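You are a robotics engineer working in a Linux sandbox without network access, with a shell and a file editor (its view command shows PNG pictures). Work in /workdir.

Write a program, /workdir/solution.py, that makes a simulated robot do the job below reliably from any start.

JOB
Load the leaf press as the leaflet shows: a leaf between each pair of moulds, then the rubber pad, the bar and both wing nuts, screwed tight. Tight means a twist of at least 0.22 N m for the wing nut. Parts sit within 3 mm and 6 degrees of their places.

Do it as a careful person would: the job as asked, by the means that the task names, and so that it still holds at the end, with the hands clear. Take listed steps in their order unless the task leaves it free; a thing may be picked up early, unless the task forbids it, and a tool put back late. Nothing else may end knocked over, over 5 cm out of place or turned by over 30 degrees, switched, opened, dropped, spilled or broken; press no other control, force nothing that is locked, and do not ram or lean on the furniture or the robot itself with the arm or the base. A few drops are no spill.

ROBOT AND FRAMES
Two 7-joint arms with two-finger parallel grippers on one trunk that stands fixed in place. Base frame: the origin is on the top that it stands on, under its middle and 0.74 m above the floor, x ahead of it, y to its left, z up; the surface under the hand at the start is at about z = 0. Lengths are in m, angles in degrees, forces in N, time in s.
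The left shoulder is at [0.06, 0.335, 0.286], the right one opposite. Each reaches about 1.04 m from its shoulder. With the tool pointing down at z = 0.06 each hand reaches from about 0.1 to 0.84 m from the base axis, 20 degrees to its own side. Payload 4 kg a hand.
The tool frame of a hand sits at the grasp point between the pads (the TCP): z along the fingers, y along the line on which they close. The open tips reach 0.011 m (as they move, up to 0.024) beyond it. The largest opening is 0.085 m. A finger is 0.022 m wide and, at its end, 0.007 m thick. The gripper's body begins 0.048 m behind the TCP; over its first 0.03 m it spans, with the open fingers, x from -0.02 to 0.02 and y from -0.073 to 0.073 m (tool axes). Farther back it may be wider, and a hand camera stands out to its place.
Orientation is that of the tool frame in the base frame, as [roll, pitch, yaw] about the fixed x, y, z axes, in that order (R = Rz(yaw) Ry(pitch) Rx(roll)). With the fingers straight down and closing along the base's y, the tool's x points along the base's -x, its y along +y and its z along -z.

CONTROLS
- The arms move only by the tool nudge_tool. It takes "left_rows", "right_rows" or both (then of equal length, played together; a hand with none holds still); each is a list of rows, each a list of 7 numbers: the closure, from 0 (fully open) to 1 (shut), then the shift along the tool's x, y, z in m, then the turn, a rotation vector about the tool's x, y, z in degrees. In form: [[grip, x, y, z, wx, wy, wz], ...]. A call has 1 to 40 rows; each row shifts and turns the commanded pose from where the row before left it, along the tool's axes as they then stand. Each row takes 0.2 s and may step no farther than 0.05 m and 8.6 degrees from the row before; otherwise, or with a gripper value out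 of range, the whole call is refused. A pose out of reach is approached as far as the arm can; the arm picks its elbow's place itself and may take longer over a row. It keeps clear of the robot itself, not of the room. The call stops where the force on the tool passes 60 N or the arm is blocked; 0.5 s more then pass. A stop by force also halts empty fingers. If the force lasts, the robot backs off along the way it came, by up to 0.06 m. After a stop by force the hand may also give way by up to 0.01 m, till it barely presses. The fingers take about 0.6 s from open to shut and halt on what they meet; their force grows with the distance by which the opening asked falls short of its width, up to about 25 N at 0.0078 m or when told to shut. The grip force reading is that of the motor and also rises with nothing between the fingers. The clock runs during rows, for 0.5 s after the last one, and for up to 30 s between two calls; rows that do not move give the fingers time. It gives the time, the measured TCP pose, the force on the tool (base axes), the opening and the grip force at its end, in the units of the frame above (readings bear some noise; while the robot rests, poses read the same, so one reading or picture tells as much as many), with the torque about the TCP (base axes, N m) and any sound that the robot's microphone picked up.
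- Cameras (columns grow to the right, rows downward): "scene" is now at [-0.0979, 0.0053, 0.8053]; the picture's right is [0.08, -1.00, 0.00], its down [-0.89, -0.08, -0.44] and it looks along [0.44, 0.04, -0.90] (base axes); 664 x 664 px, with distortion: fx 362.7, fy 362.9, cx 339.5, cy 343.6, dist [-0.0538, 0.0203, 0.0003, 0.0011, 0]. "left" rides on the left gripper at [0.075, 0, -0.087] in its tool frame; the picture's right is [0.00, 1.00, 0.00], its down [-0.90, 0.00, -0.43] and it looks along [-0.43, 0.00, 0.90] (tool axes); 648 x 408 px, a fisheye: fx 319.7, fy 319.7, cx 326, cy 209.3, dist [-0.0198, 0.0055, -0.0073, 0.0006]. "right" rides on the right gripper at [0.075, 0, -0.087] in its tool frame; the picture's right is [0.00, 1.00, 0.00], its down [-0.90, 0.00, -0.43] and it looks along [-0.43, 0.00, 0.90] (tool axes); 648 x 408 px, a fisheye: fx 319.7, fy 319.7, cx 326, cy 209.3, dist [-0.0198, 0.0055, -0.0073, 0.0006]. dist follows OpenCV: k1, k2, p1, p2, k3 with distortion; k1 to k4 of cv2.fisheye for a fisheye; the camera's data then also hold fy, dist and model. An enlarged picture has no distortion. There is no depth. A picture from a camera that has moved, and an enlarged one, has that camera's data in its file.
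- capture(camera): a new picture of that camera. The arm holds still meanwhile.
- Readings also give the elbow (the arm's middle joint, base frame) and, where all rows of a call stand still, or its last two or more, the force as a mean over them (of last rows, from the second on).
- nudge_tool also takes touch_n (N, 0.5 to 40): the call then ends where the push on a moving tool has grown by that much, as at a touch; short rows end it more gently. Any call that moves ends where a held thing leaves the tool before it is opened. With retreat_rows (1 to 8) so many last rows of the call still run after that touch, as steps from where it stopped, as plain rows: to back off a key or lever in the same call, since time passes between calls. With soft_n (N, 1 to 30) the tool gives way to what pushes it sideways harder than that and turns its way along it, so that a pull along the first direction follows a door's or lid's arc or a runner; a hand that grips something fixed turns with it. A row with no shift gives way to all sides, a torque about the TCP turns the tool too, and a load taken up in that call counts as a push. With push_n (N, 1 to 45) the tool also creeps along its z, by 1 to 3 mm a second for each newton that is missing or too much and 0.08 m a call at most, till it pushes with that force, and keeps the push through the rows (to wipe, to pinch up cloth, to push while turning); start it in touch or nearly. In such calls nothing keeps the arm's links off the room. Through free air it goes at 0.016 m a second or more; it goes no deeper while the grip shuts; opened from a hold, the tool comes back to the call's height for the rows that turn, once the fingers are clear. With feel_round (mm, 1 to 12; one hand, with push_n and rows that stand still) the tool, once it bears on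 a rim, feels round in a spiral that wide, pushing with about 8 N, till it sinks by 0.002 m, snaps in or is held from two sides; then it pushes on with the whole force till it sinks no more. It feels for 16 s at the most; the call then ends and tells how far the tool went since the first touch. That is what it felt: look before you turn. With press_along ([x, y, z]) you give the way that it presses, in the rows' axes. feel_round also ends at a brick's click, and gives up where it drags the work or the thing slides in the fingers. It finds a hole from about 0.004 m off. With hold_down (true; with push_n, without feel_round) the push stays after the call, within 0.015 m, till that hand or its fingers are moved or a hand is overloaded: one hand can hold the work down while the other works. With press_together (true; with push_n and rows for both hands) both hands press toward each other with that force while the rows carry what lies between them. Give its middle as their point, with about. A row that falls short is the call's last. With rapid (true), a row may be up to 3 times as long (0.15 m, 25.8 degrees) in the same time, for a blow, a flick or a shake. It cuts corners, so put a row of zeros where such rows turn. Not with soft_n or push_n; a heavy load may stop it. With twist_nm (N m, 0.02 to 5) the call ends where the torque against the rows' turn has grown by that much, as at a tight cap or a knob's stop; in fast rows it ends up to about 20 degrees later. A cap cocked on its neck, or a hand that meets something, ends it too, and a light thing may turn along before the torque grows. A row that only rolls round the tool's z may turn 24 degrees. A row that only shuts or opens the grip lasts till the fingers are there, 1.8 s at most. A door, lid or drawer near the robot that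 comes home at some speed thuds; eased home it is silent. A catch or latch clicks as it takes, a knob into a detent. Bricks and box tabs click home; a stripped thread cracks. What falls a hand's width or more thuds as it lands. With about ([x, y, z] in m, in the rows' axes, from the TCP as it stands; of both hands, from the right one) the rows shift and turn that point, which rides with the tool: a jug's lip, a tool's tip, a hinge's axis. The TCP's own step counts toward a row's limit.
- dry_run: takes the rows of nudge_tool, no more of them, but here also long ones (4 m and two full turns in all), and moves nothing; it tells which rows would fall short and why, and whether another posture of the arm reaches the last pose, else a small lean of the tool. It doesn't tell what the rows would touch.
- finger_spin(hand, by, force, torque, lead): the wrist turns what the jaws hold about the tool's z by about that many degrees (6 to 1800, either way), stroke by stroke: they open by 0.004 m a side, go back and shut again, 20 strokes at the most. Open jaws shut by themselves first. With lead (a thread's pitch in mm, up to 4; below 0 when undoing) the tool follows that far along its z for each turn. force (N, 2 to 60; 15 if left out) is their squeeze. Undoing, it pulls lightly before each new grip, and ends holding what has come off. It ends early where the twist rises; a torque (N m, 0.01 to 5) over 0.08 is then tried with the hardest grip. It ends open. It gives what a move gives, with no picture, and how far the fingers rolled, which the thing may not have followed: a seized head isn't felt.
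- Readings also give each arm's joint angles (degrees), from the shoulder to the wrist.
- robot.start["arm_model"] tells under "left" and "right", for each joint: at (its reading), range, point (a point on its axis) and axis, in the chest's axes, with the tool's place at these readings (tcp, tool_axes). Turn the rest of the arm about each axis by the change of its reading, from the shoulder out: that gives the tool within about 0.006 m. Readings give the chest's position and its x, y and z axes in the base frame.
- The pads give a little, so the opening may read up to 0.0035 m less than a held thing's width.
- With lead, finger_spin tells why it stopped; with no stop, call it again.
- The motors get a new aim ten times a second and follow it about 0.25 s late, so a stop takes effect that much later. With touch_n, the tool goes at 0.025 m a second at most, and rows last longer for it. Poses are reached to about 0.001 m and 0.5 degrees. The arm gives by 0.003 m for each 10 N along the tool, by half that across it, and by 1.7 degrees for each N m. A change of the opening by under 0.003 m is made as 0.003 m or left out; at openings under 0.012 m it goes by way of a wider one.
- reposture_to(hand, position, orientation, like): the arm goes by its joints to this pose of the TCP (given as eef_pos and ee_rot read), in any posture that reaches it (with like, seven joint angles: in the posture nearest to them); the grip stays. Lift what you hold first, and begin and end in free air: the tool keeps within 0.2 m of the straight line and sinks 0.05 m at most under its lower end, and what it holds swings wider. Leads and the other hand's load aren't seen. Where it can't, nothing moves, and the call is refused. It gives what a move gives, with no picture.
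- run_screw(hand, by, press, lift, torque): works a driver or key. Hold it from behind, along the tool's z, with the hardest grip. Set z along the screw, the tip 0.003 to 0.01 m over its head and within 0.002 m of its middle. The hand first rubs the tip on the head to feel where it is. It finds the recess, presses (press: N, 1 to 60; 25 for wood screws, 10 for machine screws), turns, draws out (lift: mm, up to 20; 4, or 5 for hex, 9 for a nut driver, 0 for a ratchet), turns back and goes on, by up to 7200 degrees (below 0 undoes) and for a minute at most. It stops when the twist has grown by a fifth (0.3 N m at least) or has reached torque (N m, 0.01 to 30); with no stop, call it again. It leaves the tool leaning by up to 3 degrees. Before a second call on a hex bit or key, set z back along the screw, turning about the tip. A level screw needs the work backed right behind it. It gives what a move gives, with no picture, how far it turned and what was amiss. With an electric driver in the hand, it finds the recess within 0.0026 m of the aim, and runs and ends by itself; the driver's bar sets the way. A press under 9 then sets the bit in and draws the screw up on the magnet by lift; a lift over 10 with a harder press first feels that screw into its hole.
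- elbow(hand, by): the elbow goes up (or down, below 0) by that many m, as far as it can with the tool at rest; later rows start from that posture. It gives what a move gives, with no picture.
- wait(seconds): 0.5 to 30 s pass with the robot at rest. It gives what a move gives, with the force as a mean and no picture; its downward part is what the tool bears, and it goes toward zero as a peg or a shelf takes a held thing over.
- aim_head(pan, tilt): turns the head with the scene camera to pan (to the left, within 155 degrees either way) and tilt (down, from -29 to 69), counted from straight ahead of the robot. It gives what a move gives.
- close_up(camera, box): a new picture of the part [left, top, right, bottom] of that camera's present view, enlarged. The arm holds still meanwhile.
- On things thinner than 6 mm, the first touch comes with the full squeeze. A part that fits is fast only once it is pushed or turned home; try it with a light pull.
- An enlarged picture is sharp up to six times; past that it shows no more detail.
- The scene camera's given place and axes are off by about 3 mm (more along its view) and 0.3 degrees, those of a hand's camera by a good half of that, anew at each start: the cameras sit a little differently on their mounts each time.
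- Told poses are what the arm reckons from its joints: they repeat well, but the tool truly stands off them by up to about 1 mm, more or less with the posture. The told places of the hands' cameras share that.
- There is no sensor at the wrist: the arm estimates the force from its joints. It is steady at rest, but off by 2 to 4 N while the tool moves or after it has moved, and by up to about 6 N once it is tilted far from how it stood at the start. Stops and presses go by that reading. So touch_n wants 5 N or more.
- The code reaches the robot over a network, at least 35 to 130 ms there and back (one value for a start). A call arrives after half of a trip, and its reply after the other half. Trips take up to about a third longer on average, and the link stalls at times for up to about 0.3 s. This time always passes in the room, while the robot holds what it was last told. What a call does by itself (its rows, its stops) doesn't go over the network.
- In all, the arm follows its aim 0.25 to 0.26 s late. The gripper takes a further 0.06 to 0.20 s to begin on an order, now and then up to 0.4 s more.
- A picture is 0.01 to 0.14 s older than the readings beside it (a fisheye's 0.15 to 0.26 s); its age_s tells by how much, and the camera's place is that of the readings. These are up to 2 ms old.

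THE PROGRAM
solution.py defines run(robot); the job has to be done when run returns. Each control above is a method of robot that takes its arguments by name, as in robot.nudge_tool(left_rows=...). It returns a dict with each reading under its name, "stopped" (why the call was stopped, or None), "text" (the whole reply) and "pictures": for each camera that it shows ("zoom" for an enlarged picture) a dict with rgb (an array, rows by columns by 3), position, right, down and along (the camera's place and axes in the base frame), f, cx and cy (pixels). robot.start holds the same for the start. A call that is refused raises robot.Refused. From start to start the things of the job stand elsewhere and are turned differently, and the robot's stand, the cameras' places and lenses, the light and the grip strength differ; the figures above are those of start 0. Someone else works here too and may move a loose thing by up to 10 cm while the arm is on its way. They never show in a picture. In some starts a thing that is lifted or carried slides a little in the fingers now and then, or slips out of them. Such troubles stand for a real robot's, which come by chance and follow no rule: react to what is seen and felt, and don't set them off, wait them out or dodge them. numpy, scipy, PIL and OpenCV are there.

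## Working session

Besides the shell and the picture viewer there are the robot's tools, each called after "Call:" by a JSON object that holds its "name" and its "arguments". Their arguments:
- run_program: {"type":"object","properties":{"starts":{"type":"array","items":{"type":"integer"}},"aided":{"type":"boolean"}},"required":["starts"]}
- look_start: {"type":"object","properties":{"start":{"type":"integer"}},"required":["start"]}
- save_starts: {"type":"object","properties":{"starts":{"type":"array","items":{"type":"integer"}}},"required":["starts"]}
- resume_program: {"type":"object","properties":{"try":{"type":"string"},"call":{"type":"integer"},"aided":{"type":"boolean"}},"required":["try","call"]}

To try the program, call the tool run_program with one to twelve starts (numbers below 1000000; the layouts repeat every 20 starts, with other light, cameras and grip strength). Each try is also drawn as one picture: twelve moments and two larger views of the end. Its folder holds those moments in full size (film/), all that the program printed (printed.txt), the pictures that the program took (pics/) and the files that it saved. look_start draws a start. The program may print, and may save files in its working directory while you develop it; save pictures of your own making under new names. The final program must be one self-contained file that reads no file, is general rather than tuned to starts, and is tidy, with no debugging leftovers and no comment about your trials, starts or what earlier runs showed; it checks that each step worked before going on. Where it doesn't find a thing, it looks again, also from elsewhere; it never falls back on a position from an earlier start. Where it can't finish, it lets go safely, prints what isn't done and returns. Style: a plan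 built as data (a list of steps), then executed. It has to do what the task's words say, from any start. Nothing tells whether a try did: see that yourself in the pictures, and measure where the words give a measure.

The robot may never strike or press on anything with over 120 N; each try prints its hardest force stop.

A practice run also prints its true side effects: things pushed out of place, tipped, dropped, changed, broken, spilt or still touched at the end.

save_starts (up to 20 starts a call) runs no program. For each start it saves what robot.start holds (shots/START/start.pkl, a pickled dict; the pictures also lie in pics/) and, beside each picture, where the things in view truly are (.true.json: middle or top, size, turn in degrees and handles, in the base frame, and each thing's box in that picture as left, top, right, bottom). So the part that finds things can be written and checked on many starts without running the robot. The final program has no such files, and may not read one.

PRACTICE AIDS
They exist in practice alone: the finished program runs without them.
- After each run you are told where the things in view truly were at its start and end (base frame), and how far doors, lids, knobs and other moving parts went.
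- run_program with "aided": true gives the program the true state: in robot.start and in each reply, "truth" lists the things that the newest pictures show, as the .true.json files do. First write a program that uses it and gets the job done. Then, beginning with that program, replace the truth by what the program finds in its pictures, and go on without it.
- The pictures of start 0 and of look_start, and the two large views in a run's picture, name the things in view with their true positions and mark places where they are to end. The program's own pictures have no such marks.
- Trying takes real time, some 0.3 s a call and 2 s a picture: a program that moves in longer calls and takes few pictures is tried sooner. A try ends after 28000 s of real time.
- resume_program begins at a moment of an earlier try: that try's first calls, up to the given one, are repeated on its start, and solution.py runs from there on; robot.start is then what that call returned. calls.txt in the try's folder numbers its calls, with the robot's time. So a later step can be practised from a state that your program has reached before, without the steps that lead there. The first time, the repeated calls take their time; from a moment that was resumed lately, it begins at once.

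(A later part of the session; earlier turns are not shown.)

```bash
cd /workdir && cat dev/src/h_handling.py
```

```text
# ---------------------------------------------------------------- taking and putting down

@dataclass(eq=False)
class Hold:
    """A part in a hand. Its frame is in the tool's axes; `origin` is where it was taken from."""
    arm: Arm
    kind: Kind
    frame: np.ndarray
    grip: Grip
    origin: np.ndarray

    @property
    def part(self):
        return Part(self.kind, self.arm.tool @ self.frame)

    @property
    def firm(self):
        return self.arm.opening > 0.55 * self.grip.width and self.arm.reading("grip_force") > 8

    def tool_for(self, place):
        return place @ inverse(self.frame)

    def check(self):
        if not self.firm or abs(self.arm.opening - self.grip.width) > 4.5 * MM:
            note("  opening", self.arm.opening, self.arm.reading("grip_force"))
            raise Trouble(f"the {self.kind.name} is not held as it should be")

    def slides(self):
        """Where the part may have slid to in the fingers, the likeliest first."""
        pivot = self.arm.tool @ pose(z=tip_reach(self.grip.width) - 5 * MM)
        steps = np.array([0, 3, -3, 6, -6, 10, -10]) * MM
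        slides = sorted(itertools.product(steps, repeat=3), key=np.linalg.norm)[:98]
        return [pivot @ pose(x=x, z=z, pitch=np.degrees(2 * dip / self.kind.length)) @ inverse(pivot) @ self.part.frame
                for x, z, dip in slides]

    def measure(self, *views):
        """See how the part sits in the fingers now."""
        self.check()
        swivel = np.vstack([LEVEL, [0, 0, 0, *self.arm.tool[:3, 1]]])
        frame, support = best_fit(self.kind.shape, self.slides(), views, swivel, 2.5 * MM)
        level, level_support = fit(self.kind.shape, self.part.frame, views, LEVEL, 2.5 * MM)
        note("  in hand", fmt(inverse(self.part.frame) @ frame), turn_between(self.part.frame, frame), "%.2f" % support, fmt(inverse(self.part.frame) @ level), "%.2f" % level_support)
        if support < 0.5:
            raise Trouble(f"the {self.kind.name} cannot be made out in the fingers")
        self.frame = inverse(self.arm.tool) @ (level if level_support > support - 0.03 else frame)


def choose(bench, parts, places):
    """The cheapest way to bring one of the parts to one of the places, or None."""
    transfers = [best_transfer(bench.arms, part, places, bench.obstacles(but=part)) for part in parts]
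    return min(filter(None, transfers), key=lambda transfer: transfer.cost, default=None)


SPREADS = (3 * MM, 7 * MM, 13 * MM)


def sight(bench, part, view, spreads):
    """Correct a loose part's frame by a view from close by."""
    starts = around(part.frame, *spreads)
    if spreads:
        starts[:0] = [fit(part.shape, part.frame, [view], FLAT, reach * MM, 0.002)[0] for reach in (10, 20)]
    frame, support = best_fit(part.shape, starts, [view], FLAT, 3 * MM)
    note("  sighted", fmt(inverse(part.frame) @ frame), "%.2f" % support)
    if support < 0.6:
        bench.misses.append(part)
        raise Trouble(f"the {part.kind.name} is no longer where it was")
    part.frame = frame
    if spreads and not part.astray and right_way_up(part.kind, frame, [view]) is not frame:
        bench.lost = part
        raise Trouble(f"the {part.kind.name} lies upside down")


def inspect(bench, part):
    """Look at a loose part from close by, to see how it lies."""
    view = bench.look_at(part.middle, 0.15 + part.kind.length / 2, 0.03 + part.kind.length / 2)
    if part.kind is NUT:
        part.frame = find_nut(view, part.middle, part.floor if part.astray else 0.0)[0]
    sight(bench, part, view, () if part.kind is NUT else SPREADS)
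    return part


def take(bench, transfer):
    """Pick a part up, looking on the way that it is still there."""
    arm, part, grip = transfer.arm, transfer.part, transfer.grip
    note(" ", arm.side, "grip %.0f lean %.0f cost %.1f" % (grip.width / MM, tilt_of(transfer.pick @ DOWN), transfer.cost), fmt(part.frame))
    small = part.kind.length < 0.1

    def look():
        return arm.look(part.middle, part.kind.length / 2 + 0.03) if small else arm.look()

    arm.closure = 1 - grip.opening / WIDEST
    bench.travel(arm, raised(transfer.pick, 0.06 if small else 0.12))
    sight(bench, part, look(), SPREADS)
    across = transfer.pick[:3, 1]
    arm.steer(pose(*0.025 * unit([0, 0, 1] - across[2] * across)) @ transfer.pick)
    arm.move(transfer.pick, pace=0.004, touch_n=8)
    if arm.tool[2, 3] - transfer.pick[2, 3] > 2.5 * MM:
        raise Trouble(f"the fingers met something on the way to the {part.kind.name}")
    arm.settle()
    if not part.astray:
        sight(bench, part, look(), ())
    if gap_between(arm.tool, transfer.pick) > 3 * MM:
        raise Trouble(f"the {part.kind.name} has been moved")
    arm.set_opening(grip.width - 0.012)
    hold = bench.hold = Hold(arm, part.kind, inverse(arm.tool) @ part.frame, grip, part.frame)
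    hold.frame[1, 3] = inverse(grip.tool)[1, 3]
    bench.loose.remove(part)
    hold.check()
    arm.rise(0.035)
    hold.check()
    return hold


def let_go(bench):
    hold, bench.hold = bench.hold, None
    hold.arm.set_opening(hold.arm.opening + hold.grip.leeway)
    hold.arm.rise(0.06)


def put_down(bench, place):
    """Set the held part on the table, by touch."""
    hold = bench.hold
    goal = hold.tool_for(place)
    bench.travel(hold.arm, raised(goal, 0.035))
    hold.arm.steer(raised(goal, 0.02))
    hold.arm.move(raised(goal, 0 if hold.kind is LEAF else -3 * MM), pace=2 * MM, touch_n=7)
    note("  put down", (hold.arm.tool - goal)[:3, 3] / MM)
    part = Part(hold.kind, place)
    let_go(bench)
    bench.loose.append(part)
    return part


def touch_down(bench, part, spots, opening, depth, leans=(0,)):
    """Set the finger tips down at the first of the spots on a part; they are to reach the others, too."""
    obstacles = bench.obstacles(but=part)
    arm, touch, cost = min(
        ((arm, touch, crossing(arm, part.middle) + abs(lean) / 20
          + sum(strain(arm, raised(spot @ touch, 4 * MM), obstacles, opening) for spot in spots))
         for arm in bench.arms for lean in leans for touch, _ in either_way(slanted(lean, opening, 0.0))),
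        key=lambda option: option[2])
    if cost == np.inf:
        raise Trouble(f"no finger can get at the {part.kind.name}")
    arm.closure = 1 - opening / WIDEST
    bench.travel(arm, raised(spots[0] @ touch, 0.04))
    arm.steer(raised(spots[0] @ touch, 7 * MM))
    arm.move(raised(spots[0] @ touch, -depth), pace=MM, touch_n=6)
    return arm


def stroke(bench, part, start, end, leans=(0,)):
    """Slide the shut finger tips over a part from one spot to another, with a light push."""
    arm = touch_down(bench, part, [start, end], 0.0, 4 * MM, leans)
    arm.press_down(5, arm.still(3) + arm.rows_through([end @ inverse(start) @ arm.tool], 1.5 * MM) + arm.still(2))
    for height in (0.005, 0.055):
        arm.rise(height)


def tip_onto_wings(bench, nut):
    """Press both wings of a rocked nut down, as a grip on uneven wings would roll it over."""
    spot = beyond_wings(nut, 28 * MM)
    arm = touch_down(bench, nut, [raised(spot, 14 * MM)], 25 * MM, 8.5 * MM)
    note("  tipped", fmt(arm.tool), arm.reading("ft_force"))
    arm.rise(0.04)
    return inspect(bench, nut)


def turned_every_way(spots, attitude, cost=0.0):
    return [(spot @ pose(yaw=yaw) @ attitude, cost) for spot in spots for yaw in range(0, 360, 30)]


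def either_way(frame):
    return [(frame @ pose(yaw=flip), 0.0) for flip in (0, 180)]


def handier(bench, part, places):
    """A transfer that lays a part down where it can be taken to one of the places with ease."""
    obstacles = bench.obstacles(but=part)
    attitude = pose(yaw=-yaw_of(part.frame)) @ pose(*-part.frame[:2, 3]) @ part.frame
    onward = [best_transfer(bench.arms, Part(part.kind, spot), places, obstacles)
              for spot, _ in turned_every_way(bench.free_spots(part, 1), attitude)]
    return choose(bench, [part], [(leg.part.frame, leg.cost) for leg in onward if leg and leg.cost < AWKWARD])


def fetch(bench, parts, places):
    """Pick up one of the parts; returns the hold and that of the places which suits the grip.

    If no grip serves well at both ends, a part is first laid down again more handily.
    """
    transfer = choose(bench, parts, places)
    if not transfer or transfer.cost > AWKWARD:
        shift = next(filter(None, (handier(bench, part, places) for part in parts)), None)
        if shift and (not transfer or shift.cost < transfer.cost):
            take(bench, shift)
            transfer = choose(bench, [inspect(bench, put_down(bench, shift.place))], places)
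    if not transfer:
        raise Trouble(f"no {parts[0].kind.name} lies where it can be gripped")
    return take(bench, transfer), transfer.place


def present(bench, place, height):
    """Bring the held part over a place and measure it there; returns the view."""
    hold = bench.hold
    bench.travel(hold.arm, raised(hold.tool_for(place), height))
    view = hold.arm.look(raised(place, 0.6 * height)[:3, 3], hold.kind.length / 2 + 0.04)
    hold.measure(view)
    view.hidden_by += hold.part.solids
    return view


def lower(arm, goal, force=10):
    """Go down to a pose by touch, feeling for the way in if need be; tells whether it is reached."""
    arm.move(raised(goal, -3 * MM), pace=1.5 * MM, touch_n=force - 1)
    note("  lowered", bool(arm.link.readings["stopped"]), (arm.tool - goal)[:3, 3] / MM, arm.reading("ft_force"))
    if arm.tool[2, 3] - goal[2, 3] > 1.6 * MM:
        arm.press_down(force, arm.still(2), feel_round=4)
        note("  felt", arm.link.readings["stopped"], (arm.tool - goal)[:3, 3] / MM, arm.reading("ft_force"))
    return arm.tool[2, 3] - goal[2, 3] <= 2.2 * MM


def clear_hands(bench):
    """Put back anything that is still held, and park both hands."""
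    if bench.hold and not bench.hold.firm:
        bench.lost, bench.hold = bench.hold.part, None
    hold = bench.hold
    for arm in bench.arms:
        if not (hold and hold.arm is arm):
            arm.set_opening(min(arm.opening + 4 * MM, WIDEST))
        arm.rise(max(0.16 - arm.tool[2, 3], 0.0))
    if hold:
        put_down(bench, hold.origin)
    if bench.leaflet is not None:
        for arm in bench.arms:
            bench.park(arm)


def righting(bench, mould):
    """A transfer that lays a stray mould face up, or else so that further ones can; or None."""
    kind, obstacles, spots = mould.kind, bench.obstacles(but=mould), bench.free_spots(mould)
    places = turned_every_way(spots, np.eye(4))
    for roll in (90, 165 if kind is LOWER else 180):
        if transfer := choose(bench, [mould], places):
            return transfer
        onward = [best_transfer(bench.arms, Part(kind, spot, astray=True), places, obstacles)
                  for spot, _ in turned_every_way(spots, kind.resting(roll))]
        places = [(frame, leg.cost) for leg in onward if leg for frame, _ in either_way(leg.part.frame)]
    return choose(bench, [mould], places)


def retrieve(bench):
    """Find the part that was lost. A mould that lies astray is laid on the table, face up."""
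    kind = bench.lost.kind
    if abs(moved(inverse(bench.press), bench.lost.middle)[1]) < 0.19:
        for part in bench.placed:
            part.unchecked = True
    for _ in range(5):
        bench.hunt(bench.lost)
        strays = [part for part in bench.parts(kind) if part.astray]
        if kind is NUT or not strays:
            return
        transfer = righting(bench, strays[0])
        if not transfer:
            raise Trouble(f"the stray {kind.name} lies where it cannot be gripped")
        take(bench, transfer)
        bench.lost = put_down(bench, transfer.place)
        bench.lost.astray = bench.lost.fallen
    raise Trouble(f"the {kind.name} does not stay face up")


def recover(bench):
    """After trouble: free the hands, take stock anew and fetch back what was lost."""
    clear_hands(bench)
    if bench.leaflet is not None:
        bench.survey()
        if bench.lost and bench.lost.kind in (LOWER, UPPER, NUT) and bench.missing(bench.lost.kind):
            retrieve(bench)
```

```bash
cd /workdir && cat dev/src/i_steps.py
```

```text
# ---------------------------------------------------------------- loading the press

def insert(bench, place, free, aim=lambda view: np.eye(4)):
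    """Lower the held part into its place, which begins to bind `free` above it, and let go.

    `aim` corrects the place by a view of it. Returns the corrected place.
    """
    hold = bench.hold
    for _ in range(3):
        target = aim(present(bench, place, free + 0.04)) @ place
        goal = hold.tool_for(target)
        if hold.arm.move(raised(goal, free + 4 * MM), pace=5 * MM, touch_n=10):
            bench.lost = hold.part
            raise Trouble(f"the {hold.kind.name} did not get down to its place")
        hold.arm.steer(raised(goal, free + 3 * MM))
        if lower(hold.arm, goal):
            hold.check()
            let_go(bench)
            return target
        hold.arm.rise(0.03)
    bench.lost = hold.part
    raise Trouble(f"the {hold.kind.name} does not go into its place")


def confirm(bench, kind, place, views, freedom=FREE, highest=2.7 * MM, farthest=2.6 * MM):
    """Check by eye that a part sits in its place, looking closer if in doubt, and record it."""
    outline = np.c_[rectangle(kind.length, kind.width), np.zeros(4)]
    frame, support = best_fit(kind.shape, around(place, 1.5 * MM, 4 * MM), views, freedom)
    if support < 0.6:
        ends = moved(place, [[end * kind.length / 3, 0, kind.height] for end in (1, -1)])
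        views = [bench.look_at(end, 0.18, 0.08) for end in ends]
        frame, support = best_fit(kind.shape, around(place, 1.5 * MM, 4 * MM), views, freedom)
    error = inverse(place) @ frame
    corner = moved(error, outline)[:, 2].max()
    note("  placed", fmt(error), "corner %.1f" % (corner / MM), "%.2f" % support)
    if support < 0.5 or gap_between(place, frame) > farthest or abs(yaw_of(error)) > 5 or corner > highest:
        bench.lost = Part(kind, place)
        raise Trouble(f"the {kind.name} does not sit in its place")
    return bench.record(kind, pose(*frame[:2, 3], place[2, 3], yaw_of(frame)))


def aim_at(mould):
    """A function that tells from a view how far a lower mould stands from where it is expected."""
    def aim(view):
        frame, support = fit(LOWER.shape, mould.frame, [view], FLAT, 2.5 * MM)
        note("  mould", fmt(inverse(mould.frame) @ frame), "%.2f" % support)
        return frame @ inverse(mould.frame) if support > 0.6 else np.eye(4)
    return aim


def seat_lower_mould(bench, seat):
    hold, place = fetch(bench, bench.search(LOWER), either_way(bench.press @ pose(y=seat, z=PLATE_TOP)))
    insert(bench, place, 4 * MM)
    return confirm(bench, LOWER, place, [hold.arm.look(place[:3, 3], 0.075)])


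def leaf_on(mould, view):
    """The frames of a mould's pocket and of the leaf that lies on the mould, or None for that."""
    pocket = raised(aim_at(mould)(view) @ mould.frame, LOWER.height - POCKET_DEPTH)
    found = [frame for _, frame in find_parts(LEAF, view, pocket, 0.035, rest=0.0)]
    frame, support = best_fit(LEAF.shape, found + around(pocket, 3 * MM), [view.greens()], FLAT)
    note("  leaf", fmt(inverse(pocket) @ frame), "%.2f" % support)
    return pocket, frame if support > 0.55 else None


def centre_leaf(bench, mould, view):
    """See how the leaf lies on a mould and bring it into the pocket; returns its frame.

    A side that rests on the rim is swept in by its edge. Otherwise the finger tips drag the
    leaf along, aiming past the middle because the arm lags under friction.
    """
    for attempt in range(5):
        pocket, frame = leaf_on(mould, view)
        if frame is None:
            raise Trouble("the leaf is not on its mould")
        along, across = (inverse(pocket) @ frame)[:2, 3]
        turn = wrapped(yaw_of(frame) - yaw_of(pocket), 180)
        if abs(across) > (1.9 if attempt else 1.3) * MM:
            start, end = (pocket @ pose(y=np.sign(across) * (LEAF.width / 2 + FINGER_END + off), z=POCKET_DEPTH)
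                          for off in (min(abs(across), 4.2 * MM) + 0.5 * MM, -3 * MM))
            stroke(bench, mould, start, end, (0, 45, -45))
        elif abs(along) > 1.8 * MM or abs(turn) > 4:
            start = pose(*frame[:3, 3], yaw=yaw_of(pocket) + turn) @ pose(z=LEAF.height)
            stroke(bench, mould, start, pocket @ pose(-along / 2, 0, LEAF.height))
        else:
            mould.unchecked = False
            return frame
        view = bench.look_at(mould.middle, 0.18, 0.06)
    raise Trouble("the leaf does not stay in its pocket")


def lay_leaf(bench, seat):
    """The fingers reach under the leaf, so it is let go just over the mould.

    Next to a stud the hand rolls away from it, and aims uphill of the pocket.
    """
    mould = bench.placed_at(LOWER, bench.press @ pose(y=seat))
    if mould.unchecked:
        view = bench.look_at(mould.middle, 0.18, 0.06)
        if leaf_on(mould, view)[1] is not None:
            return bench.record(LEAF, centre_leaf(bench, mould, view))
    places = [(frame @ pose(y=roll * 0.1 * MM, z=(18.5 + 0.28 * abs(roll)) * MM, roll=roll), abs(roll) / 10)
              for frame, _ in either_way(mould.frame) for roll in (0, 4, -4, 7, -7)]
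    hold, place = fetch(bench, bench.search(LEAF), places)
    mould.unchecked = True
    arm, correction = hold.arm, aim_at(mould)(present(bench, place, 0.04))
    goal = hold.tool_for(correction @ place)
    arm.move(raised(goal, 0.006), pace=0.015)
    if not arm.move(goal, pace=1.5 * MM, touch_n=6):
        arm.steer(goal)
    note("  lowered", (arm.tool - goal)[:3, 3] / MM, arm.reading("ft_force"))
    hold.check()
    let_go(bench)
    return bench.record(LEAF, centre_leaf(bench, mould, arm.look(mould.middle, 0.06)))


def cap_with_upper_mould(bench, seat):
    mould = bench.placed_at(LOWER, bench.press @ pose(y=seat))
    if mould.unchecked:
        centre_leaf(bench, mould, bench.look_at(mould.middle, 0.18, 0.06))
    hold, place = fetch(bench, bench.search(UPPER), either_way(raised(mould.frame, LOWER.height)))
    place = insert(bench, place, 8 * MM, aim_at(mould))
    return confirm(bench, UPPER, place, [hold.arm.look(place[:3, 3], 0.075)], highest=4.5 * MM)


def thread_strip(bench, kind, height):
    """Lay the pad or the bar over both studs, with the other hand watching one end."""
    hold, place = fetch(bench, bench.search(kind), either_way(bench.press @ pose(z=height, yaw=90)))
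    arm, helper = hold.arm, bench.other(hold.arm)
    over = raised(place, STUD_TOP - height)
    stud = moved(bench.press, [0, helper.outward * STUD_Y[0], STUD_TOP])
    bench.travel(arm, raised(hold.tool_for(over), 0.015))
    bench.travel(helper, pose(0.02, helper.outward * 0.1, 0.05) @ pose(*stud, yaw=180) @ DOWN, alone=False)

    def watch():
        arm.settle()
        hold.measure(arm.look(), helper.look(stud - [0, 0, 0.01], 0.07))
        return moved(hold.part.frame, [[y, 0, 0] for y in STUD_Y])[:, 2].max()

    for attempt in range(4):
        watch()
        start = hold.tool_for(over)
        arm.steer(raised(start, 3 * MM), span=STUD_Y[0])
        wiggle = np.tile(circle((1 + 0.5 * attempt) * MM, corners=6), (3, 1))
        depths = np.linspace(1, 6, len(wiggle)) * MM
        arm.move(*[pose(*shift, -depth) @ start for shift, depth in zip(wiggle, depths)], raised(start, -0.01),
                 pace=3 * MM, touch_n=15)
        if watch() < STUD_TOP - 4.5 * MM:
            break
        arm.rise(0.025)
    else:
        raise Trouble(f"the {kind.name} does not go over both studs")
    goal = raised(arm.tool, height - hold.part.frame[2, 3])
    if not any(lower(arm, goal, force) for force in (14, 18, 24)):
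        raise Trouble(f"the {kind.name} sticks on the studs")
    let_go(bench)
    views = arm.look(), helper.look(stud - [0, 0, 0.03], 0.07)
    bench.park(helper)
    return confirm(bench, kind, place, views, LEVEL, 4.5 * MM, 4 * MM)


# ---------------------------------------------------------------- the wing nuts

def stand_up(bench, nut):
    """Set a fallen nut down upright, or so nearly that it rights itself."""
    if nut.rocked and tip_onto_wings(bench, nut).rocked:
        raise Trouble("the wing nut does not lie evenly")
    spots = bench.free_spots(nut)
    places = [place for tilt in (0, 15, 28) for place in turned_every_way(spots, NUT.resting(tilt), tilt / 20)]
    nut = inspect(bench, put_down(bench, fetch(bench, [nut], places)[1]))
    if nut.fallen:
        raise Trouble("the wing nut does not stay standing")
    return nut


def set_nut(bench, stud):
    place = bench.press @ pose(y=stud, z=THREAD_START)
    nut = inspect(bench, min(bench.search(NUT), key=lambda part: part.fallen))
    if gap_between(nut.frame, place) < 3 * MM and not nut.fallen:
        bench.loose.remove(nut)
        return bench.record(NUT, pose(*nut.frame[:2, 3], THREAD_START, yaw_of(nut.frame)))
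    if nut.fallen:
        nut = stand_up(bench, nut)
    _, place = fetch(bench, [nut], turned_every_way([place], np.eye(4)))
    return bench.record(NUT, insert(bench, place, STUD_TOP - THREAD_START))


class Winder:
    """A hand that turns a nut on its stud by half turns, taking a fresh grip for each."""
    OPEN, SHUT = 0.05, 0.005
    TIGHT = 0.5  # N m: over twice the twist asked for, as the reading is noisy
    PRIED = HUB_WIDTH + 3 * MM  # about that twist also forces the shut fingers this far apart

    def __init__(self, bench, stud):
        self.bench, self.idle_torques = bench, []
        self.nut = bench.placed_at(NUT, bench.press @ pose(y=stud))
        self.axis = bench.press @ pose(y=stud, z=NUT_SEAT + 5.5 * MM + tip_reach(HUB_WIDTH)) @ DOWN
        self.arm = arm = min(bench.arms, key=lambda arm: crossing(arm, self.axis[:3, 3])
                             + strain(arm, self.at(0, arm), bench.obstacles(but=self.nut), self.OPEN))
        arm.closure = 1 - self.OPEN / WIDEST
        bench.travel(arm, raised(self.at(self.twist), 0.045))
        self.sight()
        self.axis[:2, 3] = self.nut.frame[:2, 3]
        arm.steer(raised(self.at(self.twist), 0.03))
        arm.move(self.at(self.twist), pace=0.004, touch_n=10)
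        if arm.tool[2, 3] - self.axis[2, 3] > 2.5 * MM:
            raise Trouble("the fingers met something on the way to the wing nut")

    def at(self, twist, arm=None):
        reach = (arm or self.arm).reach
        return reach.tool([*reach.stance(self.axis)[:5], twist])

    @property
    def twist(self):
        """The wrist's twist at which the fingers meet the flats of the hub."""
        return wrapped(self.arm.reach.stance(self.nut.frame @ pose(yaw=HUB_TURN) @ DOWN)[5] + 45, 180) - 45

    def sight(self, freedom=FLAT):
        starts = [self.nut.frame @ pose(yaw=yaw) for yaw in sorted(range(-84, 96, 12), key=abs)]
        frame, support = best_fit(NUT.shape, starts, [self.arm.look(self.nut.middle, 0.04)], freedom)
        note("  nut on stud", fmt(frame), fmt(inverse(self.nut.frame) @ frame), "%.2f" % support)
        if support < 0.5 or gap_between(frame, self.axis) > 3 * MM:
            self.bench.placed.remove(self.nut)
            self.bench.lost = self.nut
            raise Trouble("the wing nut is not on its stud")
        self.nut.frame = frame

    def grip(self):
        """Go back with open fingers and take hold of the hub; returns how far the wrist can turn."""
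        arm, twist = self.arm, self.twist
        arm.set_opening(self.OPEN)
        if arm.play(arm.roll(twist - arm.reach.stance(arm.tool)[5])):
            raise Trouble("the fingers caught on the wing nut")
        arm.steer(self.at(twist))
        self.idle_torques.append(arm.reading("torque")[2])
        arm.set_opening(self.SHUT)
        if not HUB_WIDTH - 3 * MM < arm.opening < HUB_WIDTH + 9 * MM:
            raise Trouble("the fingers do not close on the nut's hub")
        return 90 - twist

    def turn(self, angle, pace=12, **options):
        """Turn clockwise, following the thread down; tells whether the nut resists hard."""
        arm, before = self.arm, self.arm.reach.stance(self.arm.tool)[5]
        stopped = arm.play(arm.roll(angle, pace, THREAD_PITCH * angle / 360), **options)
        turned = arm.reach.stance(arm.tool)[5] - before
        note("  turned %.0f" % turned, bool(stopped), fmt(arm.tool), arm.reading("ft_force"), "%.2f" % (arm.reading("torque")[2] - np.median(self.idle_torques)), arm.opening)
        height = max(self.nut.frame[2, 3] - THREAD_PITCH * turned / 360, NUT_SEAT)
        self.nut.frame = pose(*self.axis[:2, 3], height, yaw_of(arm.tool @ DOWN) - HUB_TURN)
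        return bool(stopped) or self.loaded

    @property
    def loaded(self):
        twist = self.arm.reading("torque")[2] - np.median(self.idle_torques)
        return twist > self.TIGHT or self.arm.opening > self.PRIED

    def withstands(self):
        """Lean on the nut a degree or so at a time; tells whether it bears the twist at rest."""
        for _ in range(8):
            if self.loaded:
                self.arm.settle()
                if self.loaded:
                    return True
            self.turn(1.3)
        return False

    def leave(self):
        self.arm.set_opening(self.OPEN)
        self.arm.rise(0.045)


def run_nut_down(bench, stud):
    """Catch the thread and run the nut down to just over the bar, so that the bar stays level."""
    winder = Winder(bench, stud)
    while winder.nut.frame[2, 3] > NUT_SEAT + 2 * MM:
        catching = winder.nut.frame[2, 3] > THREAD_START - THREAD_PITCH
        if winder.turn(winder.grip(), **({"push_n": 5} if catching else {"twist_nm": winder.TIGHT})):
            break
    caught = winder.arm.move(raised(winder.arm.tool, 6 * MM), pace=MM, touch_n=8)
    winder.leave()
    if not caught:
        winder.nut.frame[2, 3] = THREAD_START
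        raise Trouble("the wing nut does not run on the thread")
    return winder.nut


def tighten_nut(bench, stud):
    """Turn until the nut withstands the twist, and again from a fresh grip."""
    winder, proofs = Winder(bench, stud), 0
    for _ in range(20):
        angle = winder.grip() - 20
        count = int(angle / 40) + 1
        resists = any(winder.turn(angle / count, 8, twist_nm=winder.TIGHT) for _ in range(count))
        proofs = proofs + 1 if resists and winder.withstands() else 0
        if proofs == 2:
            break
    else:
        raise Trouble("the wing nut does not come tight")
    winder.leave()
    winder.sight(LEVEL)
    if winder.nut.frame[2, 3] > NUT_SEAT + 3.5 * MM:
        raise Trouble("the wing nut has stuck above the bar")
    return winder.nut
```

```bash
cd /workdir && cat dev/src/c_vision.py && cat dev/src/j_plan.py && grep -n "def strip" -A45 dev/src/b_parts.py
```

```text
# ---------------------------------------------------------------- pictures

class View:
    """A picture with its camera, standing at `frame` or else where the robot says."""

    def __init__(self, picture, frame=None, hidden_by=()):
        self.picture, self.frame, self.hidden_by = picture, frame, list(hidden_by)
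        self.rgb = np.asarray(picture["rgb"], np.float32)
        if frame is None:
            u, _, v = np.linalg.svd(np.array([picture[k] for k in ("right", "down", "along")]).T)
            self.frame = pose(*picture["position"])
            self.frame[:3, :3] = u @ v
        self.eye = self.frame[:3, 3]
        self.smooth = cv2.GaussianBlur(self.rgb, (0, 0), 0.8)

    def project(self, points):
        return project(self.picture, moved(inverse(self.frame), points))

    def shows(self, pixels, margin=3):
        height, width = self.rgb.shape[:2]
        return np.all((pixels >= margin) & (pixels < [width - margin, height - margin]), -1)

    def at(self, pixels):
        pixels = pixels.astype(np.float32)
        return cv2.remap(self.smooth, pixels[..., 0], pixels[..., 1], cv2.INTER_CUBIC,
                         borderMode=cv2.BORDER_REPLICATE)

    def visible(self, points):
        seen = self.shows(self.project(points))
        for place, solid in self.hidden_by:
            back = inverse(place)
            seen &= ~solid.hides(moved(back, points), moved(back, self.eye))
        return seen

    def greens(self):
        """This view with green as its only contrast, which tells a leaf from its imprint."""
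        red, green, blue = np.log(self.rgb + 8).transpose(2, 0, 1)
        rgb = np.dstack([100 + 80 * (2 * green - red - blue)] * 3)
        return View({**self.picture, "rgb": rgb}, self.frame, self.hidden_by)

    def colour(self, points):
        return np.median(self.at(self.project(points)[None])[0], 0)


def project(lens_data, points):
    """Pixels of points given in a camera's axes."""
    flat = points[..., :2] / np.maximum(points[..., 2:], 1e-3)
    k = lens_data.get("dist")
    if k is not None and lens_data.get("model") == "fisheye":
        angle = np.arctan2(np.linalg.norm(points[..., :2], axis=-1, keepdims=True), points[..., 2:])
        angle = np.minimum(angle, 1.4)
        flat = unit(points[..., :2]) * angle * np.polyval([*k[::-1], 1], angle ** 2)
    elif k is not None:
        x, y = flat[..., 0], flat[..., 1]
        r2 = x * x + y * y
        gain = np.polyval([k[4], k[1], k[0], 1], np.minimum(r2, 3.0))
        flat = np.stack([x * gain + 2 * k[2] * x * y + k[3] * (r2 + 2 * x * x),
                         y * gain + 2 * k[3] * x * y + k[2] * (r2 + 2 * y * y)], -1)
    focal = [lens_data["f"], lens_data.get("fy", lens_data["f"])]
    return flat * focal + [lens_data["cx"], lens_data["cy"]]


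class Chart:
    """A view redrawn square to the xy plane of a frame, true for things in that plane."""

    def __init__(self, view, frame, half, step):
        self.view, self.frame, self.step = view, frame, step
        counts = np.round(np.broadcast_to(half, 2) / step).astype(int)
        grid = np.mgrid[-counts[0]:counts[0] + 1, -counts[1]:counts[1] + 1].transpose(1, 2, 0)
        self.grid = np.dstack([grid * step, np.zeros(grid.shape[:2])])
        self.points = moved(frame, self.grid)
        self.rgb = np.maximum(view.at(view.project(self.points)), 0)
        seen = view.visible(self.points.reshape(-1, 3)).reshape(grid.shape[:2])
        self.seen = cv2.erode(seen.astype(np.uint8), np.ones((5, 5))) > 0
        level = np.median(self.rgb[self.seen]) if self.seen.any() else 100.0
        tone = cv2.GaussianBlur(np.log(self.rgb + 0.3 * level + 1), (0, 0), 0.8)
        dx, dy = cv2.Sobel(tone, -1, 0, 1), cv2.Sobel(tone, -1, 1, 0)
        edges = np.dstack([(dx * dx - dy * dy).sum(2), 2 * (dx * dy).sum(2)])
        size = np.linalg.norm(edges, axis=2)
        grain = np.median(size[self.seen]) if self.seen.any() else 1.0
        self.edges = (edges * (self.seen / (size + 12 * grain + 1e-4))[..., None]).astype(np.float32)

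    def match(self, shape, attitudes, count=1, apart=0.02):
        """Best places (score, frame) for a shape, tried in these attitudes to the chart."""
        best = np.full(self.seen.shape, -1.0, np.float32)
        which = np.zeros(self.seen.shape, int)
        eye = moved(inverse(self.frame), self.view.eye)

        def on_chart(points):
            return (eye + (points - eye) * eye[2] / (eye[2] - points[:, 2:]))[:, :2]

        for index, attitude in enumerate(attitudes):
            points, tangents, weights = shape.outline(attitude, eye)
            spots = on_chart(moved(attitude, points))
            along = on_chart(moved(attitude, points + tangents * MM)) - spots
            weights = weights * np.linalg.norm(along, axis=1)
            angle = 2 * np.arctan2(along[:, 1], along[:, 0])
            cells = np.round(spots / self.step).astype(int)
            reach = np.abs(cells).max(0)
            kernel = np.zeros((*(2 * reach + 1), 2), np.float32)
            np.add.at(kernel, tuple((cells + reach).T),
                      -np.c_[np.cos(angle), np.sin(angle)] * (weights / weights.sum())[:, None])
            score = sum(cv2.filter2D(self.edges[..., k], -1, kernel[..., k],
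                                     borderType=cv2.BORDER_CONSTANT) for k in (0, 1))
            which[score > best] = index
            best = np.maximum(best, score)
        found = []
        for _ in range(count):
            cell = np.unravel_index(best.argmax(), best.shape)
            found.append((float(best[cell]), self.frame @ pose(*self.grid[cell]) @ attitudes[which[cell]]))
            cv2.circle(best, (int(cell[1]), int(cell[0])), int(apart / self.step), -1.0, -1)
        return found


def edge_offsets(view, points, tangents, reach):
    """How far the picture's edges lie off these edge points, across them, in pixels."""
    pixels = view.project(points)
    along = view.project(points + tangents * 0.1 * MM) - pixels
    scale = view.picture["f"] / np.linalg.norm(points - view.eye, axis=1).mean()
    foreshortening = np.linalg.norm(along, axis=1) / (0.1 * MM * scale)
    along = unit(along)
    across = along[:, ::-1] * [1, -1]
    reach = max(reach * scale, 1.5)
    steps = np.arange(-np.ceil(reach) - 2, np.ceil(reach) + 2.25, 0.5)
    lines = pixels[:, None] + steps[None, :, None] * across[:, None]
    profile = sum(view.at(lines + k * along[:, None]) for k in (-2, -1, 0, 1, 2)) / 5
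    slope = np.linalg.norm(profile[:, 2:] - profile[:, :-2], axis=2)
    steps = steps[1:-1]
    peaks = np.zeros_like(slope)
    middle = slope[:, 1:-1]
    peaks[:, 1:-1] = middle * (middle >= slope[:, :-2]) * (middle > slope[:, 2:])
    pick = (peaks * np.exp(-(steps / reach) ** 2)).argmax(1).clip(1, len(steps) - 2)
    rows = np.arange(len(pick))
    before, peak, after = (slope[rows, pick + k] for k in (-1, 0, 1))
    offsets = steps[pick] + 0.25 * ((after - before) / np.maximum(2 * peak - before - after, 1e-6)).clip(-1, 1)
    clarity = peaks[rows, pick] ** 2 / (peaks[rows, pick] ** 2 + (0.02 * profile.mean((1, 2)) + 1.5) ** 2)
    return pixels, across, offsets, clarity, np.minimum(foreshortening, 1) * view.shows(pixels), scale


# The ways in which a thing may move in a fit: rows of a shift and a turn, in the base axes.
FREE = np.eye(6)
FLAT, LEVEL, SHIFT = FREE[[0, 1, 5]], FREE[[0, 1, 2, 5]], FREE[:3]


def nudged(frame, change):
    """The frame shifted and turned (radians) about its origin, along the base axes."""
    out = frame.copy()
    out[:3, :3] = Rotation.from_rotvec(change[3:]).as_matrix() @ frame[:3, :3]
    out[:3, 3] += change[:3]
    return out


def fit(shape, frame, views, freedom=LEVEL, reach=2 * MM, stiffness=0.02):
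    """Move a shape until its edges lie on the pictures' edges.

    Returns the frame and the share of its visible edges that the pictures bear out.
    """
    prior = stiffness * freedom ** 2 @ [1e6, 1e6, 1e6, 1e3, 1e3, 1e3]
    total, support = np.zeros(len(freedom)), 0.0
    for width in np.geomspace(reach, 0.35 * MM, 8):
        rows, errors, weights, agree, whole = [], [], [], 0.0, 1e-9
        for view in views:
            points, tangents, weight = shape.outline(frame, view.eye, view.hidden_by)
            if len(points) < 8:
                continue
            pixels, across, offsets, clarity, shown, scale = edge_offsets(
                view, moved(frame, points), tangents @ frame[:3, :3].T, width)
            shifts = [view.project(moved(nudged(frame, 1e-5 * way), points)) - pixels for way in freedom]
            rows.append(np.einsum("knj,nj->nk", shifts, across) / 1e-5)
            errors.append(offsets)
            spread = max(0.5 * width * scale, 0.7)
            weights.append(weight * shown * clarity / (1 + (offsets / spread) ** 2))
            agree += np.sum(weight * shown * clarity * (np.abs(offsets) < max(0.4 * MM * scale, 1.2)))
            whole += np.sum(weight * shown)
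        if whole < 5:
            return frame, 0.0
        rows, errors, weights = np.vstack(rows), np.hstack(errors), np.hstack(weights)
        step = np.linalg.solve(rows.T @ (rows * weights[:, None]) + np.diag(prior),
                               rows.T @ (weights * errors) - prior * total)
        total += step
        frame, support = nudged(frame, step @ freedom), agree / whole
    return frame, support


def best_fit(shape, starts, views, freedom=LEVEL, reach=2 * MM):
    """The best of the fits from several starts; parallel edges mislead a single one.

    The starts are tried a few at a time, until the pictures bear one out well.
    """
    best = (starts[0], 0.0)
    for first in range(0, len(starts), 7):
        fits = [fit(shape, start, views, freedom, reach) for start in starts[first:first + 7]]
        best = max([best, *fits], key=lambda hit: hit[1])
        if best[1] > 0.78:
            break
    return best


def around(frame, *spreads):
    """A frame and rings of frames round it."""
    return [frame] + [pose(*shift) @ frame for spread in spreads for shift in circle(spread, corners=6)]
# ---------------------------------------------------------------- the plan

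@dataclass(frozen=True)
class Step:
    """Its action returns the part that it has put in place, if any."""
    name: str
    action: object
    arguments: tuple = ()


SEATS = list(enumerate(SEAT_Y, 1))
STUD_SIDES = list(zip(("left", "right"), STUD_Y))
PLAN = [
    Step("look over the bench", Bench.get_ready),
    *[Step(f"seat lower mould {n}", seat_lower_mould, (y,)) for n, y in SEATS],
    *[Step(f"lay leaf {n}", lay_leaf, (y,)) for n, y in SEATS],
    *[Step(f"put on upper mould {n}", cap_with_upper_mould, (y,)) for n, y in SEATS],
    Step("put on the rubber pad", thread_strip, (PAD, PAD_SEAT)),
    Step("put on the bar", thread_strip, (BAR, BAR_SEAT)),
    *[Step(f"{verb} the {side} wing nut", action, (y,)) for side, y in STUD_SIDES
      for verb, action in (("put on", set_nut), ("run down", run_nut_down))],
    *[Step(f"tighten the {side} wing nut", tighten_nut, (y,)) for side, y in STUD_SIDES],
    Step("make sure that the left wing nut is still tight", tighten_nut, STUD_Y[:1]),
]
ATTEMPTS = 6


def pending(bench, results):
    """The steps that are not done, or whose part has since left its place."""
    return [step for step in PLAN if step not in results or results[step] not in (None, *bench.placed)]


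def execute(bench, results, failures):
    """Work through the plan, taking stock anew after any trouble."""
    attempts, troubled = Counter(), False
    while steps := pending(bench, results):
        step = steps[0]
        if attempts[step] == ATTEMPTS:
            break
        try:
            if troubled:
                recover(bench)
            else:
                note(step.name)
                results[step] = step.action(bench, *step.arguments)
                save(bench)  #dbg
            troubled = False
        except failures as trouble:
            print(f"{step.name}: {trouble}")
            attempts[step] += 1
            troubled = True


def run(robot):
    bench, results, failures = Bench(robot), {}, (Trouble, robot.Refused)
    execute(bench, results, failures)
    for _ in range(3):
        try:
            clear_hands(bench)
            break
        except failures as trouble:
            print(f"clearing the hands: {trouble}")
    undone = [step.name for step in pending(bench, results)]
    print("Not done: " + "; ".join(undone) if undone else "The press is loaded and both wing nuts are tight.")
52:def strip(name, length, height, tint):
53-    marks = holes(5, 148, height, 6)
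54-    return Kind(name, 1, (length, 40, height),
55-                Shape(marks=[(rectangle(length, 40), height, 1)] + holes(5, 148, height, 1), spacing=3),
56-                Shape([block(length, 40, height)], marks, floor=height - 1), tint)
57-
58-
59-def wing(side):
60-    outline = np.array([[7.1, 2.4], [18.5, 9.1], [19.1, 10.5], [20.6, 19.5], [20.1, 21.5],
61-                        [17.8, 23], [13.2, 23], [11.7, 21.8], [7.1, 10.8]])
62-    return Prism(outline, -1.75, 1.75, pose(yaw=90 - 90 * side, roll=90))
63-
64-
65-LOWER_MARKS = [(rectangle(52.5, 30.6), 14, 0.5), (lens(49.7, 27), 12.5, 2)]
66-LOWER_PINS = [post(2.5, 22, 14, x=end * 33.5) for end in (1, -1)]
67-LOWER = Kind("lower mould", 4, (80, 44, 14),
68-             Shape(marks=[(rectangle(80, 44), 14, 1), (lens(49.7, 27), 13, 2)], spacing=2),
69-             Shape([block(80, 43.9, 14)], LOWER_MARKS, spacing=1, floor=12),
70-             ((-1.3, 0.4), (-0.15, 0.12), (-0.25, 0.12)), [block(80, 44, 14), *LOWER_PINS],
71-             engraving=Shape(marks=LOWER_MARKS))
72-UPPER = Kind("upper mould", 4, (80, 44, 12),
73-             Shape(marks=[(rectangle(80, 44), 12, 1), *holes(3.3, 33.5, 12, 1)], spacing=2),
74-             Shape([block(80, 43.6, 12)], holes(3.3, 33.5, 12, 4), spacing=1, floor=11),
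75-             ((-1.4, 0.6), (-0.1, 0.6), (0.25, 2.0)),
76-             engraving=Shape(marks=[(rectangle(52, 30), 0, 1), (lens(49.7, 27), 0, 1)]))
77-LEAF = Kind("leaf", 4, (50, 27, 1), Shape(marks=[(lens(50, 27), 1, 1)], spacing=2),
78-            Shape([Prism(lens(50, 27), 0, 1)], spacing=1),
79-            ((-2.2, -0.2), (-1.2, -0.2), (0.3, 2.0)), [Prism(lens(50, 27, 6), 0, 1)], rest=18 * MM)
80-PAD = strip("rubber pad", 326, 9, ((-1.6, 0.0), (0.55, 2.0), (-0.3, 0.6)))
81-BAR = strip("bar", 330, 16, ((-2.2, -0.35), (-0.9, -0.12), (-0.25, 0.3)))
82-RACK = Kind("rack", 1, (220, 60, 6), Shape(marks=[(rectangle(220, 60), 6, 1)], spacing=3), None,
83-            ((-1.4, 0.1), (0.1, 0.6), (0.15, 1.0)),
84-            [block(220, 60, 6)] + [block(12, 36, 18, x=x) for x in (-84, -28, 28, 84)])
85-NUT_SOLIDS = [post(9.6, 11.2, corners=32), wing(1), wing(-1)]
86-NUT = Kind("wing nut", 2, (41, 19, 23), None,
87-           Shape(NUT_SOLIDS, [(circle(4.3), 11.2, 2)], spacing=1), None, NUT_SOLIDS)
88-NUT_RESTS = [NUT.resting(*rest) for rest in ((0, 0), (90, 0), (90, 20), (90, -20), (122, 0))]
89-
90-RIBS = [rib for y in np.array(SEAT_Y) / MM for side in (1, -1)
91-        for rib in (block(59.6, 2.1, 19.8, 16, y=y + side * 24.2),
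92-                    block(3.5, 31.2, 19.8, 16, x=side * 42.9, y=y))]
93-STUDS = [post(4, 84.5, 16, y=y / MM) for y in STUD_Y]
94-PLATE = block(99.2, 329.3, 16)
95-PRESS_SOLIDS = [PLATE, block(22, 372, 10), *RIBS, *STUDS]
96-PRESS_FACE = Shape(marks=[(rectangle(100, 330), 16, 1)], spacing=3)
97-PRESS_SHAPE = Shape([PLATE, *RIBS, *STUDS], floor=15)
```

```bash
cd /workdir && cat dev/dbg.py dev/v.py dev/resume.py dev/sum.py dev/ed.py; for s in 51 53 54 58 60; do echo == $s; awk '/rubber pad/{f=1} f' runs/036_start$s/log.txt | grep -v turned | head -70 | cut -c1-170; done 2>&1 | head -10
```

```text
import sys,pickle,glob,json,time
sys.path.insert(0,'/workdir/dev')
from mont import mont
for _f in sorted(glob.glob('/workdir/dev/src/*.py')): exec(compile(open(_f).read(),_f,'exec'))
np.set_printoptions(precision=2,suppress=True,linewidth=170)
STARTS=[0,1,2,3,5,7,9,10,15,17,18,19]
def data(s): return pickle.load(open(f'/workdir/runs/005_start{s}/data.pkl','rb'))
def start(s): return pickle.load(open(f'/workdir/shots/{s}/start.pkl','rb'))
def loadpic(f):
    f=f.replace('.png','').replace('.json',''); d=json.load(open(f+'.json')); d['rgb']=np.ascontiguousarray(cv2.imread(f+'.png')[...,::-1]); return d
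def tool(st,h):
    r=st[h+'_ee_rot']; return pose(*st[h+'_eef_pos'],yaw=r[2],pitch=r[1],roll=r[0])
def draw(view,items,scale=1,gamma=True):
    im=view.rgb[...,::-1]
    if gamma: im=255*(im/255)**(np.log(0.55)/np.log(np.clip(np.median(im)/255,0.05,0.9)))
    im=cv2.resize(np.ascontiguousarray(im).astype(np.uint8),None,fx=scale,fy=scale,interpolation=cv2.INTER_CUBIC)
    for shape,frame in items:
        p,t,w=shape.outline(frame,view.eye,view.hidden_by)
        if len(p)==0: continue
        for u in (view.project(moved(frame,p))+0.5)*scale-0.5:
            x,y=int(round(u[0])),int(round(u[1]))
            if 0<=x<im.shape[1] and 0<=y<im.shape[0]: im[y,x]=(255,0,255) 
    return im
def note(*a): print(*a)
def save(b): pass
def fmt(F): return '[%.1f %.1f %.1f | %.1f t%.1f]'%(*(F[:3,3]*1000),yaw_of(F),tilt_of(F))
def tune(make, P, free, items, iters=5, width=0.8*MM, verbose=True):
    """items: list of [views, frame, freedom]; refine shape params (dict, mm) jointly"""
    P=dict(P)
    for it in range(iters):
        S=make(**P); D=[]
        for k in free:
            for e in (0.002,-0.002):
                S2=make(**{**P,k:P[k]+e})
                if len(S2.points)==len(S.points): break
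            D.append((S2.points-S.points)/e)
        A=np.eye(len(free))*1e-3; b=np.zeros(len(free)); ss=n=0
        for item in items:
            views,F,fr=item
            F,sup=fit(S,F,views,fr,reach=width*1.5); item[1]=F
            Js,Ks,E,W=[],[],[],[]
            for v in views:
                p,t,w=S.outline(F,v.eye,v.hidden_by)
                from scipy.spatial import cKDTree
                idx=cKDTree(np.c_[S.points,S.tangents*1e-3]).query(np.c_[p,t*1e-3])[1]
                px,ac,off,cl,sh,sc=edge_offsets(v,moved(F,p),t@F[:3,:3].T,width)
                Js.append(np.einsum('knj,nj->nk',[v.project(moved(nudged(F,1e-5*k),p))-px for k in fr],ac)/1e-5)
                Ks.append(np.einsum('knj,nj->nk',[v.project(moved(F,p+0.01*d[idx]))-px for d in D],ac)/0.01)
                E.append(off); W.append(w*sh*cl/(1+(off/max(0.5*width*sc,0.7))**2))
            J,K,E,W=np.vstack(Js),np.vstack(Ks),np.hstack(E),np.sqrt(np.hstack(W))
            J=J*W[:,None];K=K*W[:,None];E=E*W
            Kp=K-J@np.linalg.lstsq(J,K,rcond=None)[0]
            A+=Kp.T@Kp; b+=Kp.T@E; ss+=E@E; n+=W@W
        st=np.linalg.solve(A,b)
        for k,d in zip(free,st): P[k]+=float(np.clip(d,-1,1))
        if verbose and it in (0,iters-1): print('rms px %.3f'%np.sqrt(ss/n),{k:round(P[k],2) for k in free})
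    return P
def hand_views(s, tags):
    D=data(s); M={}
    for l in D['log']:
        if l['tag']=='fingers':
            T=tool(l['st'],l['hand']); F,sup=fit(PADS,T,[View(l['pic'],T@MOUNT)],SHIFT,reach=5*MM,stiffness=0.001)
            F,sup=fit(PADS,F,[View(l['pic'],T@MOUNT)],SHIFT); assert sup>0.8,(s,sup)
            M[l['hand']]=inverse(F)@T@MOUNT
    out=[]
    for l in D['log']:
        if l['tag'] in tags:
            if l['hand']=='scene': out.append((View(l['pic']),None,l))
            else:
                T=tool(l['st'],l['hand']); out.append((View(l['pic'],T@M[l['hand']]),T,l))
    return out,D['truth']
def nearest(truth,name,p):
    return min((t for t in truth if t['name']==name),key=lambda t:np.hypot(*(np.array(t['centre'][:2])-p[:2])))
def log(run): return pickle.load(open(f'/workdir/runs/{run}/log.pkl','rb'))
def lview(l): return View(l['pic'],l['frame'],[] if l['tool'] is None else [(l['tool'],s) for s in hand_solids(l['opening'])])
NAME={LOWER:'lower mould',UPPER:'upper mould',LEAF:'leaf blank',PAD:'rubber pad',BAR:'press bar',NUT:'wing nut'}
def things(s):
    out=[]
    for c in ('scene','left','right'):
        for t in json.load(open(f'/workdir/shots/{s}/pics/000_{c}.true.json'))['things']:
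            if not any(t['centre']==o['centre'] for o in out): out.append(t)
    return out
def true_parts(T):
    P=[]
    for k,n in NAME.items():
        for t in T:
            if t['name']==n:
                F=pose(*t['centre'][:2],k.rest,yaw=t['yaw']+(90 if k.count==4 else 0))
                P.append(Part(k,F@NUT_RESTS[1] if t['tilt']>45 else F))
    L=[p.frame for p in P if p.kind is LEAF]
    if L: P.append(Part(RACK,pose(*np.mean([F[:2,3] for F in L],0),yaw=yaw_of(L[0])+90)))
    return P
class Rec:
    def __init__(s,run):
        s.calls=[]; f=open(f'/workdir/runs/{run}/rec.pkl','rb')
        try:
            while True: s.calls.append(pickle.load(f))
        except EOFError: pass
        s.start=s.calls[0]; s.M={}
        for i,c in enumerate(s.calls[1:],1):
            if c[0]=='close_up' and c[1]['box']==[166,200,486,400] and c[1]['camera'] not in s.M:
                v=View(c[2]['pictures']['zoom'],MOUNT); p,_=fit(PADS,np.eye(4),[v],SHIFT,reach=5*MM,stiffness=0.001); p,_=fit(PADS,p,[v],SHIFT); s.M[c[1]['camera']]=inverse(p)@MOUNT
    def state(s,n):
        st=dict(s.start)
        for c in s.calls[1:n+1]:
            if isinstance(c[2],dict): st.update(c[2])
        return st
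    def pics(s): return [i for i,c in enumerate(s.calls) if i and c[0] in('capture','close_up')]
    def tool(s,n,h): return tool(s.state(n),h)
    def view(s,n):
        n=max(i for i in s.pics() if i<=n); name,k,o=s.calls[n]; h=k['camera']; p=o['pictures']['zoom' if name=='close_up' else h]
        if h=='scene': return View(p)
        st=s.state(n); T=tool(st,h); v=View(p,T@s.M.get(h,MOUNT),[(T,x) for x in hand_solids(st[h+'_opening'])]); v.tool=T; return v
class Fake:
    def __init__(s,start): s.start=start
def mock(run,n):
    R=Rec(run); S=pickle.load(open(f'/workdir/runs/{run}/states.pkl','rb')); st=S[n]
    K={k.name:k for k in (LOWER,UPPER,LEAF,PAD,BAR,RACK,NUT)}
    b=Bench(Fake(R.start)); m,b.press,b.leaflet,loose,placed=st[:5]
    b.loose=[Part(K[n],f) for n,f in loose]; b.placed=[Part(K[n],f) for n,f in placed]
    for a,x in zip(b.arms,m): a.mount=x
    return b
exec(open('/workdir/dev/dbg.py').read())
R=Rec(sys.argv[1]); P=R.pics(); print(P)
sel=[int(a) for a in sys.argv[4:]] or P
mont([draw(R.view(n),[]) for n in sel],int(sys.argv[2]),scale=float(sys.argv[3]))
def resumed(robot,first,state):
    old=pickle.load(open(f'/workdir/runs/{first}/rec.pkl','rb')); new=dict(robot.start); new.pop('pictures',None)
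    robot.start={**old,**new}
    bench=Bench(robot); m,bench.press,bench.leaflet,loose,placed=state[:5]
    for a,x in zip(bench.arms,m): a.mount=x; a.closure=float(np.clip(1-a.opening/WIDEST,0,1))
    bench.loose=[Part(KINDS[n],f) for n,f in loose]; bench.placed=[Part(KINDS[n],f) for n,f in placed]
    return bench
def run_from(robot,first,state,name,last=None,troubled=False):
    bench=resumed(robot,first,state); names=[s.name for s in PLAN]; failures=(Trouble,robot.Refused)
    if last: del PLAN[names.index(last)+1:]
    results={}
    for step in PLAN[:names.index(name)]:
        kind={seat_lower_mould:LOWER,lay_leaf:LEAF,cap_with_upper_mould:UPPER,set_nut:NUT,run_nut_down:NUT,tighten_nut:NUT}.get(step.action)
        results[step]=bench.placed_at(kind,bench.press@pose(y=step.arguments[0])) if kind else None
    execute(bench,results,failures); clear_hands(bench); print('left:',len(pending(bench,results)))
def state_of(run,n): return pickle.load(open(f'/workdir/runs/{run}/states.pkl','rb'))[n]
import sys,glob,re
for run in sys.argv[1:]:
  for d in sorted(glob.glob(f'/workdir/runs/{run}*')):
    L=open(d+'/log.txt').read().split('\n'); print('==',d.split('/')[-1]); last=None
    for l in L:
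        if '!!' in l or 'SOUND' in l or 'Error' in l or 'felt' in l:
            t=l[4:].strip()
            if t!=last: print(l[:3],t[:130].replace('stopped in row','row'))
            last=t
def edit(p,*pairs):
    p='/workdir/dev/src/'+p; s=open(p).read()
    for a,b in pairs:
        if isinstance(a,tuple):
            i=s.index(a[0]); a=s[i:s.index(a[1],i) if a[1] else None]
        assert a in s,a
        s=s.replace(a,b)
    open(p,'w').write(s)
== 51
 23   rubber pad [201.7 52.9 0.0 | 97.0 t0.0]
 23   bar [466.5 -34.5 0.0 | 90.2 t0.0]
 23   wing nut [416.2 -364.6 9.6 | 179.7 t90.0] [578.0 -229.1 0.0 | 159.9 t0.0]
 23 seat lower mould 1
 23   left grip 80 lean 0 cost 1.4 [360.4 273.3 0.0 | 155.4 t0.0]
 26   sighted [0.3 1.0 0.0 | -0.1 t0.0] 0.90
 30   sighted [0.1 0.3 0.0 | 0.0 t0.0] 0.87
 37   in hand [-0.0 0.2 -0.1 | -0.3 t0.4] [ 0.39 -0.   -0.33] 0.94 [-0.0 -0.1 0.1 | -0.4 t0.0] 0.93
 40   lowered True [0.53 0.15 0.22] [-0.7, 0.6, 1.1]
```

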